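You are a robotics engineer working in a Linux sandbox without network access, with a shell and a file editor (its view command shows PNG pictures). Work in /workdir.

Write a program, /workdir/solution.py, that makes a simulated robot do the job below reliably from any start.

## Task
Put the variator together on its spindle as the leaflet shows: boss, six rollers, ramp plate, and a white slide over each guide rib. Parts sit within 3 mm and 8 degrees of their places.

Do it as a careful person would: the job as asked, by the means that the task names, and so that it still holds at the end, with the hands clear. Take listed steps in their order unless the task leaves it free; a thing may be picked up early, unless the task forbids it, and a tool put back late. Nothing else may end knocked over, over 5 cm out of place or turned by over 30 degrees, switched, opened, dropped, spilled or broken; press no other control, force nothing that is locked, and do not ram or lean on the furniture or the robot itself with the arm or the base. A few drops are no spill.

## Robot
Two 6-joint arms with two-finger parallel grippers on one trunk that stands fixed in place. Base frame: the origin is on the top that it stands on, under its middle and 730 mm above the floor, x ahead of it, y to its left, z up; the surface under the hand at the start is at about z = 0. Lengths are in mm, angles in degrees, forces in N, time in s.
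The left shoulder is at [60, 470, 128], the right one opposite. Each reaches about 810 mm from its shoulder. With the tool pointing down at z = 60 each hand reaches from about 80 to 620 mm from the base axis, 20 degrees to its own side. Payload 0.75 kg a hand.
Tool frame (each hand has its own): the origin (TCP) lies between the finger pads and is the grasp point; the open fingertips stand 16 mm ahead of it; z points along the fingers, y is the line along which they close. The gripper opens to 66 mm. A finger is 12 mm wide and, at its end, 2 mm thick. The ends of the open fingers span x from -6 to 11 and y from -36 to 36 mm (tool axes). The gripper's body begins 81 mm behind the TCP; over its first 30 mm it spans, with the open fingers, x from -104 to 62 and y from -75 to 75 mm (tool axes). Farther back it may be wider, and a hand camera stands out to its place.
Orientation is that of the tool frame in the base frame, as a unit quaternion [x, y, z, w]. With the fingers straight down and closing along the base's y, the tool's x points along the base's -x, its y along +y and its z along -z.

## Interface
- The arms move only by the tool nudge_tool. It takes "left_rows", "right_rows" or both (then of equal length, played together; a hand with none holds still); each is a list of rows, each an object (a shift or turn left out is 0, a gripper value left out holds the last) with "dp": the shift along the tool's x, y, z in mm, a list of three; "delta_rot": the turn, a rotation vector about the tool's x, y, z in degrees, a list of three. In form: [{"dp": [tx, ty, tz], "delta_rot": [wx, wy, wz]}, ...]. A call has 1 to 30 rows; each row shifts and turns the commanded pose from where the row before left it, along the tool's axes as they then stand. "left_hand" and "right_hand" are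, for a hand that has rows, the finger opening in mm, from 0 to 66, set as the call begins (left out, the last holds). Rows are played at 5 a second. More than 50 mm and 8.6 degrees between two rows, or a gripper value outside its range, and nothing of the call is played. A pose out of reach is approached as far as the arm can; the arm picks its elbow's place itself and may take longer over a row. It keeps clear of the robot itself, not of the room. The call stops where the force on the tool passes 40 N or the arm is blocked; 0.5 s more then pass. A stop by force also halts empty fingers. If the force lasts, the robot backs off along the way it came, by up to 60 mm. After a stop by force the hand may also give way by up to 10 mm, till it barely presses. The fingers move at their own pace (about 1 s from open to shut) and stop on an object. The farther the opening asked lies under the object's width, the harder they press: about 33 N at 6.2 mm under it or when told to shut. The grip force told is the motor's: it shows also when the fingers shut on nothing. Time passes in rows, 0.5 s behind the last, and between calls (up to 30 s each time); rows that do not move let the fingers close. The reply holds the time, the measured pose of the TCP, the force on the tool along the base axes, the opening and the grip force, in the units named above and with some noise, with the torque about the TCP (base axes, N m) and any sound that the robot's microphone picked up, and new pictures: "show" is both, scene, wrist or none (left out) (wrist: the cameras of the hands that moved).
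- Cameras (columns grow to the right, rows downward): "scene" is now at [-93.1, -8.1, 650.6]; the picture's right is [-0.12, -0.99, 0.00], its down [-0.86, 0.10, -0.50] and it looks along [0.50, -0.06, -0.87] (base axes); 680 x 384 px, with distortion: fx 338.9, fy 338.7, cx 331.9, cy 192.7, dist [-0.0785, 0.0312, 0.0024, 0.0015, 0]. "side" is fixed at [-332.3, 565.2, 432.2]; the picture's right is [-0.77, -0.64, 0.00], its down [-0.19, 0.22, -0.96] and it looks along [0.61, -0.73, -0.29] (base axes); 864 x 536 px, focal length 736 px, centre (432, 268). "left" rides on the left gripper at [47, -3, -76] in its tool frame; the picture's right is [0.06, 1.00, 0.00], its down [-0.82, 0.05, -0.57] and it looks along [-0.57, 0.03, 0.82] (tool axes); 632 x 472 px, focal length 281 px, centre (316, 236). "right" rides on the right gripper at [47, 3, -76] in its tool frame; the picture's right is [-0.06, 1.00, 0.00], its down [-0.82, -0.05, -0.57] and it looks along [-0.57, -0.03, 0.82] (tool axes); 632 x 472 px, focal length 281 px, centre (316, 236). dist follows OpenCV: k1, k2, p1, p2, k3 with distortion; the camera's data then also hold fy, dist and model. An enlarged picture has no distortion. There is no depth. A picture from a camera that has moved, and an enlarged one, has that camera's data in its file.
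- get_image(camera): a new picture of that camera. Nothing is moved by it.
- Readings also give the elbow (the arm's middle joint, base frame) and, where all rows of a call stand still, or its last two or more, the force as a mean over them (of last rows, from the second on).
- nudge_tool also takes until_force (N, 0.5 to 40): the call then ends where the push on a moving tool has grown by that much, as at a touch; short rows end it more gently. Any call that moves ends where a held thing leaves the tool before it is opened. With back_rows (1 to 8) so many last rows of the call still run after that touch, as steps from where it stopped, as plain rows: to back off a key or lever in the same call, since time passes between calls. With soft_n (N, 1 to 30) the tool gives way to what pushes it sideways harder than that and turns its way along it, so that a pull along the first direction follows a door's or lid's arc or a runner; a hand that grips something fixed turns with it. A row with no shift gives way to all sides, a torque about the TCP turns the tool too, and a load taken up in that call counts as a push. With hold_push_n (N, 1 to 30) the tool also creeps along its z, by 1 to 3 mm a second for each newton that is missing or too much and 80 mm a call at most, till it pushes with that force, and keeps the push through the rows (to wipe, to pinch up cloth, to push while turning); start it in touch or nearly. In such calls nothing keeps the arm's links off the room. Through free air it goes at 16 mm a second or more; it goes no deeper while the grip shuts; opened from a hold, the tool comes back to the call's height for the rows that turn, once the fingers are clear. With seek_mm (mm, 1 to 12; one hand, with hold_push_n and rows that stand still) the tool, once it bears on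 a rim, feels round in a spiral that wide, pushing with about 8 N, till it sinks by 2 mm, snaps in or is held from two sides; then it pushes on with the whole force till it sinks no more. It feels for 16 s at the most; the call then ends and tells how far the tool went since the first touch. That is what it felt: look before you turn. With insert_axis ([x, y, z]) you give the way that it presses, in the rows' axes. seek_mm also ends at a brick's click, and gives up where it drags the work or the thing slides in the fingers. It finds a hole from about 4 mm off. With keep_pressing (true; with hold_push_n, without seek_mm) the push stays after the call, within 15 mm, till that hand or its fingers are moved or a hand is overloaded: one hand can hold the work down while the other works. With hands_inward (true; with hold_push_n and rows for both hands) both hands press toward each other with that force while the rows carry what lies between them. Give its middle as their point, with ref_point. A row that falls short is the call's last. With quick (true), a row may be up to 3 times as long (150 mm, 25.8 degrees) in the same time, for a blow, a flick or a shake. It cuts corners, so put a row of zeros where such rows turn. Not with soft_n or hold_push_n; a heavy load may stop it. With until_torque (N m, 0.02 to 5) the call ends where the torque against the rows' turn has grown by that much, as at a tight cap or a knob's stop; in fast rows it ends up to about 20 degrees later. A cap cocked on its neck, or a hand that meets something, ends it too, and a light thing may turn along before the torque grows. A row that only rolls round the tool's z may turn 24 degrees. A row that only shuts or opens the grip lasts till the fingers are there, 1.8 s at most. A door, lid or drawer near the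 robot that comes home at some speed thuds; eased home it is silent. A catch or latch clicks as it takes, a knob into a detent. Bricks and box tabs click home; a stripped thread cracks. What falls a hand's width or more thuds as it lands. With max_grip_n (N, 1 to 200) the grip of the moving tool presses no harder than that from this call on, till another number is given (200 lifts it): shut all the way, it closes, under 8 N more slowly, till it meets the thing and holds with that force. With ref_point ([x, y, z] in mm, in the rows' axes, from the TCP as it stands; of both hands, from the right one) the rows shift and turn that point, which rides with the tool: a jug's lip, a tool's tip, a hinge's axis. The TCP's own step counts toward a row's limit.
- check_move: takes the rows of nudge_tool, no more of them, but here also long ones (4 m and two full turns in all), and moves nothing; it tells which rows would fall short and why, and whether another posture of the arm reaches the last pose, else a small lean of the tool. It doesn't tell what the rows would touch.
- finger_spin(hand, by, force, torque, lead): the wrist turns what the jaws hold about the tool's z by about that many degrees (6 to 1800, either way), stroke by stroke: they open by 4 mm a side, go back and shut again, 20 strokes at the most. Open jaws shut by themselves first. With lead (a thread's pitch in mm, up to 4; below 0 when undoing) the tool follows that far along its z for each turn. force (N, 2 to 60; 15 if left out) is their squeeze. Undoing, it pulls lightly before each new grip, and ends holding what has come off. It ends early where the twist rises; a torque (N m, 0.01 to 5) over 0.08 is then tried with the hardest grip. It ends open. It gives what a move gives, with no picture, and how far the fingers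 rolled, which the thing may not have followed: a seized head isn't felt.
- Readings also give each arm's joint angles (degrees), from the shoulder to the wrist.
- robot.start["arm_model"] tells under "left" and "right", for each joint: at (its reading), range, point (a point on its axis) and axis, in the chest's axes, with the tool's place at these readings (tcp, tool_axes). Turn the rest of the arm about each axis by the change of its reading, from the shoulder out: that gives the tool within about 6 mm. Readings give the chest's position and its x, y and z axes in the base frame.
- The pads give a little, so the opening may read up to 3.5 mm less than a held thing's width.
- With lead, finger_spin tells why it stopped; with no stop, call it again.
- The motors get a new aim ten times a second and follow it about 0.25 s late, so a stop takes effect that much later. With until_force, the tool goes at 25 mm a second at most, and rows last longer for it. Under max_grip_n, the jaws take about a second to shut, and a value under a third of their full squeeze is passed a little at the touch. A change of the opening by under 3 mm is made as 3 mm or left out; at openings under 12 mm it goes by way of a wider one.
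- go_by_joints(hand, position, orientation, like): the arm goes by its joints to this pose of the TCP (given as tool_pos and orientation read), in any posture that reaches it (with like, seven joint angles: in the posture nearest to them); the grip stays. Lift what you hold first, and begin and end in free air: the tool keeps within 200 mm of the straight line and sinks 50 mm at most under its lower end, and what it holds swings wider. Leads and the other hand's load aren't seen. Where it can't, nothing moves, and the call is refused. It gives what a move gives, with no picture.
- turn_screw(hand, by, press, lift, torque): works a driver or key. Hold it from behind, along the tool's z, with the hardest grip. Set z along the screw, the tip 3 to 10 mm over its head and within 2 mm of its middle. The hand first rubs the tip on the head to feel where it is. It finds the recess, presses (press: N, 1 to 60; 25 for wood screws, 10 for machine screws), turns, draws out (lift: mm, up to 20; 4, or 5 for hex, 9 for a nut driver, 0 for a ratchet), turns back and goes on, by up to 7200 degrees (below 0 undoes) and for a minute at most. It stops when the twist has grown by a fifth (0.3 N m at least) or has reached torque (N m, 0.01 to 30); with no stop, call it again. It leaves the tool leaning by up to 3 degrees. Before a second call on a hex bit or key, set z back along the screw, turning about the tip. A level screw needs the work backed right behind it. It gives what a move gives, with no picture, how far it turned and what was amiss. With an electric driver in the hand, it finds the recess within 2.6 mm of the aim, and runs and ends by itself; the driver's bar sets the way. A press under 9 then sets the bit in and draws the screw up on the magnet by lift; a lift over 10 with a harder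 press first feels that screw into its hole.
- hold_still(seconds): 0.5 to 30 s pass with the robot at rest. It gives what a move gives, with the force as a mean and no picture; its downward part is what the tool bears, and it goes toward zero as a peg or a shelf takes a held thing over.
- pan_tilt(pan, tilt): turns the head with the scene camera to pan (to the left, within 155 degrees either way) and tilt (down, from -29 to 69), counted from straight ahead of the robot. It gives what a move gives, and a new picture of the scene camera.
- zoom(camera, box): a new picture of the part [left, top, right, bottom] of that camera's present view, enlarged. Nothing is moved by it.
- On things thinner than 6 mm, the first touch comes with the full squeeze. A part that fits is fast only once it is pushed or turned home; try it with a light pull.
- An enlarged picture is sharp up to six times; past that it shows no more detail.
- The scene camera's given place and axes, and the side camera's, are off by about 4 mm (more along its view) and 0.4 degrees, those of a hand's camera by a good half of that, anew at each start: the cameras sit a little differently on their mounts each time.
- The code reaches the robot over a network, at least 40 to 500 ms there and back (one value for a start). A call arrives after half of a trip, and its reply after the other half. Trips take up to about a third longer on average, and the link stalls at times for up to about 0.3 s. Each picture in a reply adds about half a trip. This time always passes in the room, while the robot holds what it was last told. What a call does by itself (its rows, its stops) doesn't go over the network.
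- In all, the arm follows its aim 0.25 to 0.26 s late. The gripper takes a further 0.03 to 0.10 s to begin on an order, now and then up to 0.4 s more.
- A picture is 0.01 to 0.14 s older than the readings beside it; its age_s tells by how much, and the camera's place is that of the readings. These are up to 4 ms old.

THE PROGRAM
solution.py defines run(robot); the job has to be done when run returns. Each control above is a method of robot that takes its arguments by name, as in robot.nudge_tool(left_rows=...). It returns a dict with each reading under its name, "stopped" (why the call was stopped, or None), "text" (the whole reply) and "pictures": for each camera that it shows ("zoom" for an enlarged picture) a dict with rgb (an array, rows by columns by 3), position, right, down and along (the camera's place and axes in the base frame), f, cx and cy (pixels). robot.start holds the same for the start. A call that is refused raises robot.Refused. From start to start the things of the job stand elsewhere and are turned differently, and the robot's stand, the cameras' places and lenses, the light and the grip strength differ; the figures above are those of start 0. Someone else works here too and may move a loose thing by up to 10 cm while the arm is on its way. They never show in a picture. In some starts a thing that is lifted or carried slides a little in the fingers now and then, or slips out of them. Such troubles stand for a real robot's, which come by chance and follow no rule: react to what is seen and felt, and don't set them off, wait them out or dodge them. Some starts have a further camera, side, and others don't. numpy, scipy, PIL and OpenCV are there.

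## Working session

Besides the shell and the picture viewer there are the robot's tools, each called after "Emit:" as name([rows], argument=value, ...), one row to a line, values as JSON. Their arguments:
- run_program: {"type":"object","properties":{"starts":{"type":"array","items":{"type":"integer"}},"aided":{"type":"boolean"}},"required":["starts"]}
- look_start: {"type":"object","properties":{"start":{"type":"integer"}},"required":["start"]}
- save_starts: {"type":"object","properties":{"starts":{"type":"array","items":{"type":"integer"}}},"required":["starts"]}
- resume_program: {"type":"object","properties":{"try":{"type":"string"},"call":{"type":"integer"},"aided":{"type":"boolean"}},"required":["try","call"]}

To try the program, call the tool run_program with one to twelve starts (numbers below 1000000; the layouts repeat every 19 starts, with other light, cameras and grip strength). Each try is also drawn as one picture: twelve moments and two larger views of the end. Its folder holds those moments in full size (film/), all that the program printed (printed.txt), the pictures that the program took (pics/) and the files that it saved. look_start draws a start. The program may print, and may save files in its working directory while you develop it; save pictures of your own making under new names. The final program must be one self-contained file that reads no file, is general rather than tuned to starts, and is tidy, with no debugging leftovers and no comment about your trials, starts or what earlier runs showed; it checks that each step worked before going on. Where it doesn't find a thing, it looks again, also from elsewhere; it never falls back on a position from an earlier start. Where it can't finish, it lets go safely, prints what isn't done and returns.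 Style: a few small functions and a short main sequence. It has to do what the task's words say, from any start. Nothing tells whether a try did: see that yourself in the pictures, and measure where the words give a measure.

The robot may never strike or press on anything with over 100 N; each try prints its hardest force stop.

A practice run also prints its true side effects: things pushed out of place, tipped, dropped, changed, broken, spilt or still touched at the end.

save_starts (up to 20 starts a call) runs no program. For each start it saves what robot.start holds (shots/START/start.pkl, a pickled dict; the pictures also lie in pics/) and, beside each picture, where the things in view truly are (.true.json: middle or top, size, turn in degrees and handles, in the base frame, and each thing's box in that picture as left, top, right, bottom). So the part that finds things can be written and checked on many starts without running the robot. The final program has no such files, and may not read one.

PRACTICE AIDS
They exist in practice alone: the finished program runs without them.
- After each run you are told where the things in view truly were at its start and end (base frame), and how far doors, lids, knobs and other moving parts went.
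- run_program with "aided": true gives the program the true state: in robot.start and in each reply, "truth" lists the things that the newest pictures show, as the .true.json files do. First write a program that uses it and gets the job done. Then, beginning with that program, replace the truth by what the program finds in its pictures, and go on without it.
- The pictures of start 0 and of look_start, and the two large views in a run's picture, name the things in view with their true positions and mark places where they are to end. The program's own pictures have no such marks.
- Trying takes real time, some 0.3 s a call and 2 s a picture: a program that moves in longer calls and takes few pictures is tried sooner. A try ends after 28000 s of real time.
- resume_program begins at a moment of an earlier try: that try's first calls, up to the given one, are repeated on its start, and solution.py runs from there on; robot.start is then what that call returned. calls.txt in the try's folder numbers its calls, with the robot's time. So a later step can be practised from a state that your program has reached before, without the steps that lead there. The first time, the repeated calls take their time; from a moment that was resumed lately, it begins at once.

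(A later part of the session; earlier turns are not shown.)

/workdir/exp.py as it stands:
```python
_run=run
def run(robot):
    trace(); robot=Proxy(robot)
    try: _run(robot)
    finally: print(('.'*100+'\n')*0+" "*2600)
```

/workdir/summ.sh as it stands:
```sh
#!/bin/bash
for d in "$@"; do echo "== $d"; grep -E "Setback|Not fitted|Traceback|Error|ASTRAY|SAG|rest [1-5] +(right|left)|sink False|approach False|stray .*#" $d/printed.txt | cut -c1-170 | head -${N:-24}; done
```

```bash
cd /workdir; N=16 ./summ.sh runs/034*
```

```text
== runs/034_start11
  22.3   SAG [129. 122. 155.]
Setback: the left arm was stopped (stopped in row 6 (left hand): the held thing left the tool; the commanded pose is now the measured one)
Setback: the ramp plate is not where it was
 413.8   stray ramp plate [337. -69.  58.] 0.51 [334.3 -72.8  56.5] [-0.02  0.09  1.  ] # [41, 42]
 421.2 PLAN ramp plate [334. -73.  56.] rest 0 ASTRAY right yaw 105 lean 0 w 28 cost 1.5 -> seat None [ 140. -115.    0.] lean 0 cost 1.9
 448.2    sink False [-0.42 -0.23  2.59] [-2.8 -6.8 19.7]
 507.2   stray ramp plate [337. -69.  58.] 0.50 [334.4 -72.6  57. ] [0.   0.09 1.  ] # [50, 51]
 514.5 PLAN ramp plate [334. -73.  57.] rest 0 ASTRAY right yaw 90 lean 0 w 28 cost 1.3 -> seat None [ 140. -115.    0.] lean 0 cost 1.9
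 541.8    sink False [0.23 0.27 2.69] [-1.  -7.8 21.1]
 613.7   stray ramp plate [337. -69.  58.] 0.51 [334.8 -72.6  56.6] [-0.01  0.08  1.  ] # [59, 60]
 621.3 PLAN ramp plate [335. -73.  57.] rest 0 ASTRAY right yaw 90 lean 0 w 28 cost 1.5 -> seat None [ 140. -115.    0.] lean 0 cost 1.9
 647.0    sink False [0.52 0.23 2.49] [-0.1 -7.1 20.7]
 706.3   stray ramp plate [338. -71.  58.] 0.49 [334.4 -72.6  56.1] [0.04 0.01 1.  ] # [68, 69]
 713.9 PLAN ramp plate [334. -73.  56.] rest 0 ASTRAY right yaw 15 lean 0 w 28 cost 1.4 -> seat None [ 140. -115.    0.] lean 0 cost 1.9
 740.6    sink False [0.2  0.34 2.31] [-2.8 -4.2 19.8]
 814.4   stray ramp plate [337. -69.  58.] 0.52 [334.8 -72.9  55. ] [ 0.01 -0.02  1.  ] # [77, 78]
== runs/034_start12
 179.2    sink False [2.11 0.86 6.26] [-3.4 -5.6 15.8]
 467.0 PLAN roller [ 360. -406.    7.] rest 1  right yaw 90 lean -35 w 18 cost 5.4 -> seat None [ 110. -145.    9.] lean 55 cost 11.0
 486.1   SAG [142. 110. 138.]
== runs/034_start5
  95.2    sink False [ 0.03 -0.08  2.21] [ -6.1 -10.3  10.8]
 539.8    sink False [ 1.71 -0.71  3.57] [-2.4 -4.9 16.8]
 560.1    sink False [ 1.61 -0.56  3.37] [-1.3 -3.7 17.2]
 595.1    sink False [ 1.02 -1.44  3.2 ] [-0.8 -5.5 17.3]
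 622.8    sink False [2.17 0.02 3.03] [-0.3 -2.7 14.4]
Setback: the slide does not go in
 657.5   stray slide [240. -50.  67.] 0.44 [243.3 -54.   63.9] [-0.5  -0.87  0.04] # [47, 48]
 657.5   stray slide [322. -48.  69.] 0.21 [321.  -54.   62.6] [-0.38  0.9   0.19] # [49, 50]
 657.5   stray slide [252. -31.  61.] 0.36 [246.7 -36.5  62.9] [-0.66  0.62  0.42] # [51, 52]
 657.5   stray slide [272. -22.  61.] 0.23 [264.9 -25.6  64.5] [-0.31  0.87  0.37] # [53, 54]
== runs/034_start7
 385.6 PLAN roller [ 357. -189.    7.] rest 1  right yaw -75 lean -35 w 18 cost 6.0 -> seat None [ 140. -145.    9.] lean 55 cost 11.7
Setback: the roller is not where it was
 398.4 PLAN roller [ 328. -269.    7.] rest 1  right yaw 135 lean -35 w 18 cost 5.4 -> seat None [ 140. -145.    9.] lean 55 cost 11.7
 419.0   SAG [141. 100. 138.]
 435.3    sink False [-0.53  3.06  3.55] [-0.9 -5.  18.4]
 482.5 PLAN roller [ 374. -171.    7.] rest 1  right yaw -90 lean -35 w 18 cost 6.2 -> seat None [ 140. -145.    9.] lean 55 cost 11.7
 624.6    sink False [ 0.67 -0.09 10.72] [-2.5 -6.3 19.9]
 647.7    sink False [ 0.04  0.43 10.83] [-2.8 -3.2 19.4]
 659.2    sink False [ 0.43 -0.21 10.72] [-4.5 -7.3 19.8]
 670.6    sink False [ 0.42  0.69 10.49] [-1.9 -1.9 17.9]
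Setback: the ramp plate does not go in
 810.6    sink False [ 1.36 -0.7   3.04] [-0.9 -2.1 14.5]
 834.4    sink False [ 1.81 -0.66  2.7 ] [-0.8 -3.  16.4]
 852.0    sink False [ 1.29 -1.37  2.83] [-3.  -9.4 16.2]
 922.7    sink False [-0.99 -0.09  3.49] [-2.  -4.5 13.5]
== runs/034_start8
== runs/034_start9
 349.4    sink False [0.16 2.06 6.55] [ 1.1 -1.4 17.9]
 544.8    sink False [ 1.4  -0.35  3.61] [ 0.7 -0.4 13.2]
 564.8    sink False [ 0.83 -0.17  3.43] [ 2.2  1.6 10.3]
 579.3    sink False [ 1.42 -1.37  3.56] [ 0.1 -1.9 13.5]
 605.3    sink False [2.13 0.3  3.29] [ 0.5  0.6 10.9]
Setback: the slide does not go in
 631.8   stray slide [354. -75.  85.] 0.21 [356.2 -72.7  86.8] [-0.58  0.76  0.3 ] # [57, 58]
 631.8   stray slide [317. -55.  77.] 0.40 [315.3 -54.4  76.8] [0.5  0.87 0.02] # [59, 60]
 631.8   stray slide [396. -51.  69.] 0.22 [395.2 -60.   64.5] [-0.41  0.9   0.17] # [61, 62]
 631.8   stray slide [336. -35.  71.] 0.31 [343.2 -27.2  63. ] [-0.26  0.87  0.41] # [63, 64]
 694.9    sink False [ 1.   -0.44  3.15] [ 0.4 -1.9 13.3]
 710.5    sink False [ 1.8  -0.29  3.3 ] [1.9 3.6 6.9]
 730.4    sink False [1.22 0.62 3.15] [-0.8 -0.6 14.4]
 745.5    sink False [ 0.39 -0.77  2.97] [ 0.2 -0.4 14.6]
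Setback: the slide does not go in
 774.8   stray slide [354. -75.  85.] 0.21 [356.1 -72.6  86.6] [-0.55  0.78  0.28] # [76, 77]
```

```bash
cd /workdir; ls; wc -l src/*; cat build.sh
```

```text
base.py
build.sh
cal_011_start20.pkl
cal_012_start22.pkl
cal_012_start24.pkl
cal_012_start31.pkl
dev.py
ed.py
exp.py
exp2.py
exp_plate.py
fitlib.py
held.py
kin.py
lib.py
mont.py
pics
prt.py
pul.pkl
pul.py
pul2.pkl
runs
shots
solution.py
src
src_old
start0
summ.sh
t1.py
t2.py
t3.py
t4.py
t5.py
t6.py
t7.py
v
  112 src/a_geometry.py
  230 src/b_vision.py
  150 src/c_models.py
  149 src/d_arm.py
  146 src/e_survey.py
  116 src/f_plan.py
  207 src/g_bench.py
  130 src/h_skills.py
   92 src/i_main.py
 1332 total
#!/bin/bash
# build.sh final | build.sh exp.py [state.pkl]
cd /workdir
cat src/*.py dev.py > lib.py
if [ "$1" = final ]; then cat src/*.py > solution.py; else cat lib.py $1 > solution.py; fi
[ -n "$2" ] && echo "STATE='$(base64 -w0 $2)'" >> solution.py
python3 -c "import solution"
```

```bash
cd /workdir; cat src/a_geometry.py src/b_vision.py src/c_models.py
```

```text
"""Assemble the variator: boss, six rollers, ramp plate, three slides.

Every pose is a 4 x 4 matrix in mm.  Parts are measured by fitting edge models to
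enlarged pictures, and the hand is steered by what its own camera sees.
"""
import contextlib
import functools
import itertools
from collections import namedtuple

import cv2
import numpy as np
from numpy.linalg import inv, norm
from scipy.optimize import least_squares
from scipy.spatial import ConvexHull
from scipy.spatial.transform import Rotation


class Trouble(Exception):
    """A step did not work; the scene has to be looked at afresh."""


# ---------------------------------------------------------------- geometry

def pose(position=(0, 0, 0), axes=np.eye(3)):
    T = np.eye(4)
    T[:3, :3], T[:3, 3] = axes, position
    return T


def shift(x=0.0, y=0.0, z=0.0):
    return pose((x, y, z))


def turn(axis, degrees):
    i, j = {'x': (1, 2), 'y': (2, 0), 'z': (0, 1)}[axis]
    T = np.eye(4)
    T[i, i] = T[j, j] = np.cos(np.radians(degrees))
    T[j, i] = np.sin(np.radians(degrees))
    T[i, j] = -T[j, i]
    return T


def twist(v):
    """The pose made of a shift v[:3] and a rotation vector v[3:] in degrees."""
    return pose(v[:3], cv2.Rodrigues(np.radians(np.asarray(v[3:], float)))[0])


def untwist(T):
    return np.r_[T[:3, 3], Rotation.from_matrix(T[:3, :3]).as_rotvec(degrees=True)]


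def apply(T, points):
    return np.asarray(points) @ T[:3, :3].T + T[:3, 3]


def gap(T, goal):
    """Shift and rotation vector, along the base axes, that lead from T to goal."""
    return np.r_[goal[:3, 3] - T[:3, 3], untwist(goal @ inv(T))[3:]]


def moved(T, v):
    """T shifted, and turned about its own origin, along the base axes."""
    return pose(T[:3, 3] + v[:3], twist(v)[:3, :3] @ T[:3, :3])


def heading(v):
    return np.degrees(np.arctan2(v[1], v[0]))


def wrap(angle, period=360):
    return (angle + period / 2) % period - period / 2


def tool_pose(position, yaw, lean=0):
    """Fingers down, closing level, their tips leaning by `lean` toward `yaw`."""
    return pose(position) @ turn('z', yaw) @ turn('y', 180 - lean)


# -------------------------------------------------------------- kinematics

SIGN = {'right': 1, 'left': -1}
UPPER_ARM, FOREARM, WRIST_TO_TCP = (60, 0, 300), 300.0, 199.7
JOINT_LOW = np.array([-120, -60, 26, -100, 12, -168])
JOINT_HIGH = np.array([120, 66, 165, 100, 120, 168])
ELBOW_ROOM = 70


def shoulder(side):
    return np.array([60, -470 * SIGN[side], 128.0])


def forward(side, q):
    s = SIGN[side]
    return (pose(shoulder(side)) @ turn('z', s * q[0]) @ turn('y', q[1]) @ pose(UPPER_ARM)
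            @ turn('y', q[2] - 90) @ shift(FOREARM) @ turn('x', s * q[3]) @ turn('y', q[4])
            @ turn('x', s * q[5]) @ shift(WRIST_TO_TCP) @ turn('y', 90))


def inverse(side, T):
    """Joint angles for a tool pose, elbow up; beyond reach the arm comes out stretched."""
    s, upper = SIGN[side], norm(UPPER_ARM)
    wrist = T[:3, 3] - WRIST_TO_TCP * T[:3, 2] - shoulder(side)
    reach, rise = norm(wrist), heading([norm(wrist[:2]), wrist[2]])
    cosines = [(a * a + reach ** 2 - b * b) / (2 * a * reach)
               for a, b in ((upper, FOREARM), (FOREARM, upper))]
    above, below = np.degrees(np.arccos(np.clip(cosines, -1, 1)))
    lift = heading(UPPER_ARM[::2]) - rise - above
    R = turn('y', rise - below) @ turn('z', -heading(wrist)) @ T @ turn('y', -90)
    return np.array([s * heading(wrist), lift, 90 - lift - rise + below,
                     s * heading([-R[2, 0], R[1, 0]]), heading([R[0, 0], norm(R[1:3, 0])]),
                     s * heading([R[0, 2], R[0, 1]])])


# ------------------------------------------------------------------ shapes

def block(x0, x1, y0, y1, z0, z1):
    return np.array(list(itertools.product((x0, x1), (y0, y1), (z0, z1))), float)


class Shape:
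    """Edges to look for in pictures, and solids that hide things and stand in the way."""

    def __init__(self, step):
        self.step, self.edges, self.hulls, self.tubes = step, np.empty((0, 6)), [], []
        self.corners = []

    def path(self, points):
        for a, b in zip(np.array(points[:-1], float), np.array(points[1:], float)):
            n = max(1, round(norm(b - a) / self.step))
            along = a + np.outer((np.arange(n) + 0.5) / n, b - a)
            self.edges = np.r_[self.edges, np.c_[along, np.tile((b - a) / norm(b - a), (n, 1))]]

    def ring(self, radius, z):
        a = np.linspace(0, 2 * np.pi, max(12, round(6 * radius / self.step)), endpoint=False)
        c, s = np.cos(a), np.sin(a)
        self.edges = np.r_[self.edges, np.c_[radius * c, radius * s, z + 0 * a, -s, c, 0 * a]]

    def prism(self, polygon, bottom, top, T=np.eye(4)):
        for z in (bottom, top):
            self.path(apply(T, [(x, y, z) for x, y in polygon + polygon[:1]]))
        for x, y in polygon:
            self.path(apply(T, [(x, y, bottom), (x, y, top)]))

    def solid(self, points):
        self.hulls.append(np.unique(ConvexHull(points).equations.round(6), axis=0))
        self.corners.append(np.array(points, float))

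    def tube(self, inner, outer, bottom, top):
        self.tubes.append((inner, outer, bottom, top))
        a = np.radians(np.arange(0, 360, 15))
        self.corners.append(np.vstack([np.c_[outer * np.cos(a), outer * np.sin(a), z + 0 * a]
                                       for z in (bottom, top)]))

    def outline(self, eye):
        """Edge points with their directions, the sides of the tubes as seen from eye included."""
        edges = [self.edges]
        for (_, radius, bottom, top), side in itertools.product(self.tubes, (-1, 1)):
            a = np.arctan2(eye[1], eye[0]) + side * np.arccos(min(1, radius / norm(eye[:2])))
            edges += [[radius * np.cos(a), radius * np.sin(a), z, 0, 0, 1]
                      for z in np.arange(bottom + self.step, top - self.step / 2, self.step)]
        return np.vstack(edges)

    def hides(self, points, eye, skin=0.25):
        rays, hidden = eye - points + 1e-9, np.zeros(len(points), bool)
        for planes in self.hulls:
            rate = rays @ planes[:, :3].T + 1e-12
            t = -(points @ planes[:, :3].T + planes[:, 3] + skin) / rate
            hidden |= (np.where(rate < 0, t, 0).max(1).clip(0)
                       < np.where(rate > 0, t, 1).min(1).clip(None, 1))
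        closest = -(rays * points)[:, :2].sum(1) / (rays[:, :2] ** 2).sum(1)
        for inner, outer, bottom, top in self.tubes:
            t0, t1 = np.sort([(z - points[:, 2]) / rays[:, 2] for z in (bottom + skin, top - skin)],
                             axis=0).clip(0, 1)
            r0, r1, least = (norm((points + t[:, None] * rays)[:, :2], axis=1)
                             for t in (t0, t1, closest.clip(t0, t1)))
            hidden |= (t0 < t1) & (least < outer - skin) & (np.maximum(r0, r1) > inner + skin)
        return hidden

    def distance(self, points):
        """About how far each point is from the solids; below zero inside."""
        r, z = norm(points[:, :2], axis=1), points[:, 2]
        return np.min([(points @ h[:, :3].T + h[:, 3]).max(1) for h in self.hulls]
                      + [np.max([a - r, r - b, c - z, z - d], 0) for a, b, c, d in self.tubes], 0)


# ---------------------------------------------------------------- pictures

Fit = namedtuple('Fit', 'score pose')


def camera_pose(picture):
    axes = np.array([picture[k] for k in ('right', 'down', 'along')], float).T
    return pose(picture['position'], Rotation.from_matrix(axes).as_matrix())


def tints(rgb):
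    """Redness, blueness and brightness on a log scale, so that shade hardly alters the first two."""
    light = np.log(cv2.GaussianBlur(rgb.astype(np.float32), (0, 0), 0.7) + 8)
    return np.dstack([light[..., 0] - light[..., 1], light[..., 2] - light[..., 1], light[..., 1]])


def white_balance(rgb):
    """The tint that grey has in a picture that shows much of the green mat."""
    tint = tints(rgb).reshape(-1, 3)
    about = np.median(tint[tint[:, 0] <= np.percentile(tint[:, 0], 15)], axis=0) + (0.3, 0.12, 0)
    grey = tint[(norm((tint - about)[:, :2], axis=1) < 0.1) & (tint[:, 2] > about[2])]
    return np.r_[np.median(np.vstack([grey, about]), axis=0)[:2], 0]


class View:
    """An undistorted picture, its camera's pose, and the (shape, pose) pairs that block it."""

    def __init__(self, picture, camera, blockers=(), balance=(0.03, -0.08, 0)):
        self.rgb, self.f, self.balance = picture['rgb'], picture['f'], balance
        self.centre = np.array([picture['cx'], picture['cy']]) - 0.5
        self.size = np.array(self.rgb.shape[1::-1])
        self.camera, self.blockers = camera, list(blockers)
        self.image = cv2.GaussianBlur(np.log(self.rgb.astype(np.float32) + 25), (0, 0), 0.7)

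    def pixels(self, points):
        local = apply(inv(self.camera), points)
        return self.centre + self.f * local[..., :2] / local[..., 2:].clip(1)

    def scale(self, point):
        """Pixels per mm at this point."""
        return self.f / max(apply(inv(self.camera), point)[2], 1)

    def point(self, pixels, z):
        """Where the rays through these pixels meet the level z."""
        flat = (np.asarray(pixels) - self.centre) / self.f
        rays = np.insert(flat, 2, 1, axis=-1) @ self.camera[:3, :3].T
        return self.camera[:3, 3] + rays * (z - self.camera[2, 3]) / rays[..., 2:].clip(None, -0.05)

    def cover(self, shape, T):
        """The pixels that a shape takes up."""
        mask = np.zeros(self.rgb.shape[:2], np.uint8)
        for corners in shape.corners:
            hull = cv2.convexHull(self.pixels(apply(T, corners)).round().astype(np.int32))
            cv2.fillConvexPoly(mask, hull, 1)
        return mask > 0

    def trace(self, edges, T):
        """Pixels of edge points, and the edges' normals in the picture."""
        at = self.pixels(apply(T, edges[:, :3]))
        along = self.pixels(apply(T, edges[:, :3] + 0.1 * edges[:, 3:])) - at
        return at, along[:, ::-1] * [1, -1] / (norm(along, axis=1)[:, None] + 1e-9)

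    def visible(self, shape, T):
        eye = self.camera[:3, 3]
        edges = shape.outline(apply(inv(T), eye))
        for other, place in [(shape, T)] + self.blockers:
            edges = edges[~other.hides(apply(inv(place) @ T, edges[:, :3]), apply(inv(place), eye))]
        at, rays = self.pixels(apply(T, edges[:, :3])), edges[:, :3] - apply(inv(T), eye)
        end_on = abs((rays * edges[:, 3:]).sum(1)) > 0.95 * norm(rays, axis=1)
        return edges[(at > 3).all(1) & (at < self.size - 4).all(1) & ~end_on]

    def masks(self):
        red, blue, bright = np.moveaxis(tints(self.rgb) - self.balance, 2, 0)
        hue, strength = heading([red, -blue]), np.hypot(red, blue)
        mat = red < -0.14
        grey = ~mat & (strength < 0.17)
        return {'mat': mat, 'grey': grey,
                'white': grey & (bright > np.median(bright[mat] if mat.any() else bright) + 0.2),
                'orange': (strength > 0.65) & (abs(hue - 29) < 17),
                'gold': (strength > 0.2) & (strength < 0.85) & (abs(hue - 84) < 12),
                'wood': (strength > 0.24) & (strength < 0.7) & (abs(hue - 55) < 17)}

    def edge_maps(self):
        """For eight directions, how much each pixel looks like an edge that faces that way."""
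        image = cv2.GaussianBlur(self.image, (0, 0), 1.0)
        gx, gy = cv2.Sobel(image, -1, 1, 0) / 4, cv2.Sobel(image, -1, 0, 1) / 4
        power = [((gx * np.cos(a) + gy * np.sin(a)) ** 2).sum(2, np.float32)
                 for a in np.arange(8) * np.pi / 8]
        return [cv2.GaussianBlur(p / (p + 4 * power[k - 4] + 0.01), (0, 0), 2.0)
                for k, p in enumerate(power)]


def nearest_edges(view, at, normals, blur):
    """How far along each normal the likeliest edge of the picture lies, and its weight."""
    s, sums = np.arange(-int(3 * blur + 3), int(3 * blur + 3) + 0.1, 0.5), 0
    for aside in (-2, 0, 2):
        xy = (at + aside * normals[:, ::-1] * [-1, 1])[:, None] + s[:, None] * normals[:, None]
        sums = sums + cv2.remap(view.image, xy.astype(np.float32), None, cv2.INTER_LINEAR,
                                borderMode=cv2.BORDER_REPLICATE)
    slope = norm(sums[:, 4:] - sums[:, :-4], axis=2) / 3
    left, mid, right, s = slope[:, :-2], slope[:, 1:-1], slope[:, 2:], s[3:-3]
    weight = ((mid >= left) & (mid > right)) * mid ** 2 / (mid ** 2 + 0.15 ** 2)
    weight = weight * np.exp(-0.5 * (s / blur) ** 2)
    best = np.arange(len(at)), weight.argmax(1)
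    peak = (left - right)[best] / (2 * (left - 2 * mid + right)[best] - 1e-9)
    return s[best[1]] + 0.5 * peak.clip(-0.5, 0.5), weight[best]


def edge_pull(view, edges, T, blur):
    """How a twist of T moves each edge point across its edge, how far it should, and how surely."""
    at, normals = view.trace(edges, T)
    rays = apply(inv(view.camera) @ T, edges[:, :3])
    pull = np.c_[normals, -(normals * rays[:, :2]).sum(1) / rays[:, 2]] / rays[:, 2:]
    pull = view.f * pull @ view.camera[:3, :3].T @ T[:3, :3]
    return np.c_[pull, np.radians(np.cross(edges[:, :3], pull))], *nearest_edges(view, at, normals, blur)


def refine(views, shape, T, guess, slack, axes=np.eye(3)):
    """Pull the shape onto the pictures' edges; slack is its freedom from guess along the axes."""
    stiffness = np.kron(np.eye(2), axes.T @ guess[:3, :3]) / np.array(slack, float)[:, None]
    for blur in (4, 3, 2, 1.5, 1):
        shown = [(view, edges) for view in views if len(edges := view.visible(shape, T)) >= 12]
        if not shown:
            return Fit(0, T)
        for _ in range(2):
            J, offsets, weights = map(np.concatenate, zip(*(edge_pull(*pair, T, blur) for pair in shown)))
            spring = (2 * blur) ** 2 * stiffness.T @ stiffness
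            T = T @ twist(np.linalg.solve(J.T @ (J * weights[:, None]) + spring,
                                          J.T @ (weights * offsets) - spring @ untwist(inv(guess) @ T)))
    return Fit(weights.sum() / (len(weights) + 8), T)


def slide_over(view, shape, T, radius):
    """The shift across the view, by up to radius mm, that lays the shape best on the edges."""
    at, normals = view.trace(view.visible(shape, T), T)
    reach = int(radius * view.scale(T[:3, 3])) + 1
    votes = np.zeros((2 * reach + 1, 2 * reach + 1), np.float32)
    facing = np.round(heading(normals.T) / 22.5).astype(int) % 8
    for (u, v), k in zip(at.round().astype(int) - reach, facing):
        patch = view.edge_maps[k][max(v, 0):v + len(votes), max(u, 0):u + len(votes)]
        votes[max(-v, 0):, max(-u, 0):][:patch.shape[0], :patch.shape[1]] += patch
    step = np.array(np.unravel_index(votes.argmax(), votes.shape))[::-1] - reach
    place = T[:3, 3] + view.camera[:3, :2] @ step / view.scale(T[:3, 3])
    return Fit(votes.max() / (len(at) + 8), pose(place, T[:3, :3]))


def best(fits):
    return max(fits, key=lambda fit: fit.score, default=Fit(0, None))


def locate(view, shape, guesses, radius, slack, axes=np.eye(3), keep=4):
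    """The best fit of a shape that lies within radius mm of one of the guesses."""
    rough = sorted(((slide_over(view, shape, T, radius), T) for T in guesses), key=lambda r: -r[0].score)
    return best(refine([view], shape, fit.pose, guess, slack, axes) for fit, guess in rough[:keep])


# ------------------------------------------------------------- the variator

RIM_HEIGHT = 49.5


def pulley_shape():
    """Origin on the axis, level with the rim; x points along a guide rib."""
    s = Shape(3.0)
    for radius, z in ((55, 0), (52.1, 0), (55, -15.1), (57.6, -17), (16, 3.2), (12.1, 3.2),
                      (5, 32.4), (7, 29)):
        s.ring(radius, z)
    for tube in ((52.1, 55, -15.1, 0), (0, 56, -17, -15.7), (12.1, 16, -15.7, 3.2),
                 (-1, 7, -15.7, 29), (-1, 5.5, 29, 31.5)):
        s.tube(*tube)
    for k in range(3):
        T = turn('z', 120 * k)
        s.prism([(40.2, -1.9), (53.9, -1.9), (53.9, 1.9), (40.2, 1.9)], -15.7, 19.5, T)
        s.solid(apply(T, block(40.2, 53.9, -1.9, 1.9, -15.7, 19.5)))
    for k in range(6):
        T = turn('z', 30 + 60 * k)
        s.path(apply(T, [(29.2, -7.7, -15.7), (29.2, 7.7, -15.7)]))
        s.solid(apply(T, [(x, y, z) for y in (-7.7, 7.7)
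                          for x, z in ((29.2, -15.7), (52, -15.7), (52, -3))]))
        for side in (-1, 1):
            s.solid(apply(T, block(17, 51, 7.7 * side, 9.8 * side, -15.7, -5.1)))
            for y in (7.7, 9.8):
                s.path(apply(T, [(20, y * side, -5.1), (50, y * side, -5.1)]))
    return s


def sleeve_shape(bore, radius, length, bevel, step):
    """Origin in the middle, z along the axis."""
    s = Shape(step)
    s.tube(bore, radius, bevel - length / 2, length / 2 - bevel)
    s.tube(bore, radius - bevel, -length / 2, length / 2)
    for end in (-1, 1):
        s.ring(radius - bevel / 2, end * (length - bevel) / 2)
        s.ring(bore, end * length / 2)
    return s


def plate_shape():
    """Origin in the middle of the underside; x points along a notch."""
    s = Shape(2.5)
    for radius, z in ((14, 14.5), (7.6, 14.5), (14, 3.5)):
        s.ring(radius, z)
    s.tube(7.6, 14, 0, 14.5)
    s.tube(7.6, 36.3, 0.4, 2.7)
    arc = [(49 * np.cos(a), 49 * np.sin(a)) for a in np.radians(np.linspace(5.6, 114.4, 36))]
    notch = [(48.8, -4.75), (36.3, -4.75), (36.3, 4.75)]
    for k in range(3):
        T = turn('z', 120 * k)
        for z in (0.4, 2.7):
            s.path(apply(T, [(x, y, z) for x, y in notch + arc]))
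        s.solid(apply(T, [(x, y, z) for x, y in arc[::5] + [(14, 4.75), (-2.9, 14.5)]
                          for z in (0.4, 2.7)]))
    return s


def slide_shape():
    """Origin in the middle; the slot opens toward x, the foot is below."""
    s = Shape(1.2)
    for back, front, half, bottom, top in ((-7.5, 7.5, 8, -0.5, 7.5), (-4.7, 7.9, 4.45, -7.5, -0.5)):
        side = [(-1.9, 2.4), (front, 2.4), (front, half), (back, half)]
        s.prism(side + [(x, -y) for x, y in side[::-1]], bottom, top)
        s.solid(block(back, -1.9, -half, half, bottom, top))
        for sign in (-1, 1):
            s.solid(block(back, front, 2.4 * sign, half * sign, bottom, top))
    return s


TIP = np.array([3.3, 0, 16])


def finger_corners(opening, side, heights):
    """Cross-sections of a finger at these heights over its tip, in the tool's frame."""
    return np.array([TIP + (x * (5 + 0.35 * h), side * (opening / 2 + y), -h) for h in heights
                     for x in (-1, 1) for y in (0.1 * h, 2 + 0.44 * h)])


def finger_shape(opening):
    s = Shape(0)
    for side in (-1, 1):
        s.solid(finger_corners(opening - 0.6, side, (-0.5, 70)))
    return s


@functools.lru_cache
def finger_points(opening):
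    """Points all over the fingers, in the tool's frame."""
    heights = np.r_[0:42:3, 42:80:6]
    a, b, c, d = np.vstack([finger_corners(opening, side, heights)
                            for side in (-1, 1)]).reshape(-1, 4, 3).swapaxes(0, 1)
    return np.linspace(np.r_[a, b], np.r_[c, d], 7).reshape(-1, 3)


GRIPPER_POINTS = np.vstack([
    list(itertools.product(np.linspace(x0, x1, 4), np.linspace(-half, half, 7), (z0, z1)))
    for x0, x1, half, z0, z1 in ((-40, 40, 75, -111, -81), (-104, -40, 35, -130, -81),
                                 (40, 62, 22, -111, -72), (-35, 35, 35, -230, -111))])


class Kind:
    """A kind of part.

    colour, area: its mask and its size in square mm in a picture.
    rests: the ways it can lie on a level top; the first is the one it is fitted in.
    hold, sizes, width: the point that the fingertips close on, the part's sizes there along its
        axes, and the one of them that the fingers must span for fitting it.
    seats, twins: its places on the pulley, and the turns that leave it looking the same.
    entry, drop: heights over its seat at which it first meets the pulley, and is let go.
    snug: how far it is pushed outward on its way down.
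    spare: how much higher it may stop and still count as in.
    sure: the score from which a picture counts as showing it in its seat.
    """
    snug, spare, sure = 0, 3.5, 0.4

    def __init__(self, name, shape, **facts):
        self.name, self.shape = name, shape
        self.radius = np.abs(np.vstack(shape.corners)[:, :2]).max()
        vars(self).update(facts)


def spins(step, start=0):
    return [turn('z', angle) for angle in range(start, 360, step)]


PULLEY = pulley_shape()
BOSS = Kind('boss', sleeve_shape(7.3, 12, 38, 0.8, 1.5), colour='grey', area=(150, 1500),
            rests=[shift(z=19), shift(z=12) @ turn('x', 90)],
            hold=(0, 0, 12), sizes=(24, 24, 38), width=24,
            seats=[shift(z=-10.7)], twins=spins(15), entry=62.1, drop=3)
ROLLER = Kind('roller', sleeve_shape(2.5, 9, 14, 0.8, 1.2), colour='orange', area=(40, 900),
              rests=[shift(z=9) @ turn('x', 90), shift(z=7)],
              hold=(0, 0, 0), sizes=(18, 18, 14), width=14,
              seats=[T @ shift(25.3, 0, -6.7) @ turn('x', 90) for T in spins(60, 30)],
              twins=[turn('x', flip) @ T for flip in (0, 180) for T in spins(5)], entry=11, drop=4)
PLATE = Kind('ramp plate', plate_shape(), colour='gold', area=(1500, 9000), rests=[np.eye(4)],
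             hold=(0, 0, 7), sizes=(28, 28, 28), width=28,
             seats=[shift(z=8.3)], twins=spins(120), entry=24.1, drop=0)
SLIDE = Kind('slide', slide_shape(), colour='white', area=(40, 700),
             rests=[shift(z=z) @ turn(axis, angle) for z, axis, angle in (
                 (7.5, 'x', 0), (7.5, 'y', -90), (7.7, 'y', 90), (8, 'x', 90), (8, 'x', -90),
                 (7.5, 'x', 180))],
             hold=(0, 0, 2), sizes=(15, 16, 15), width=16,
             seats=[T @ shift(41.6, 0, 11.5) for T in spins(120)], twins=[np.eye(4)], entry=15.5, drop=0,
             snug=1.5, spare=2.2, sure=0.5)
ORDER = (BOSS, ROLLER, PLATE, SLIDE)
```

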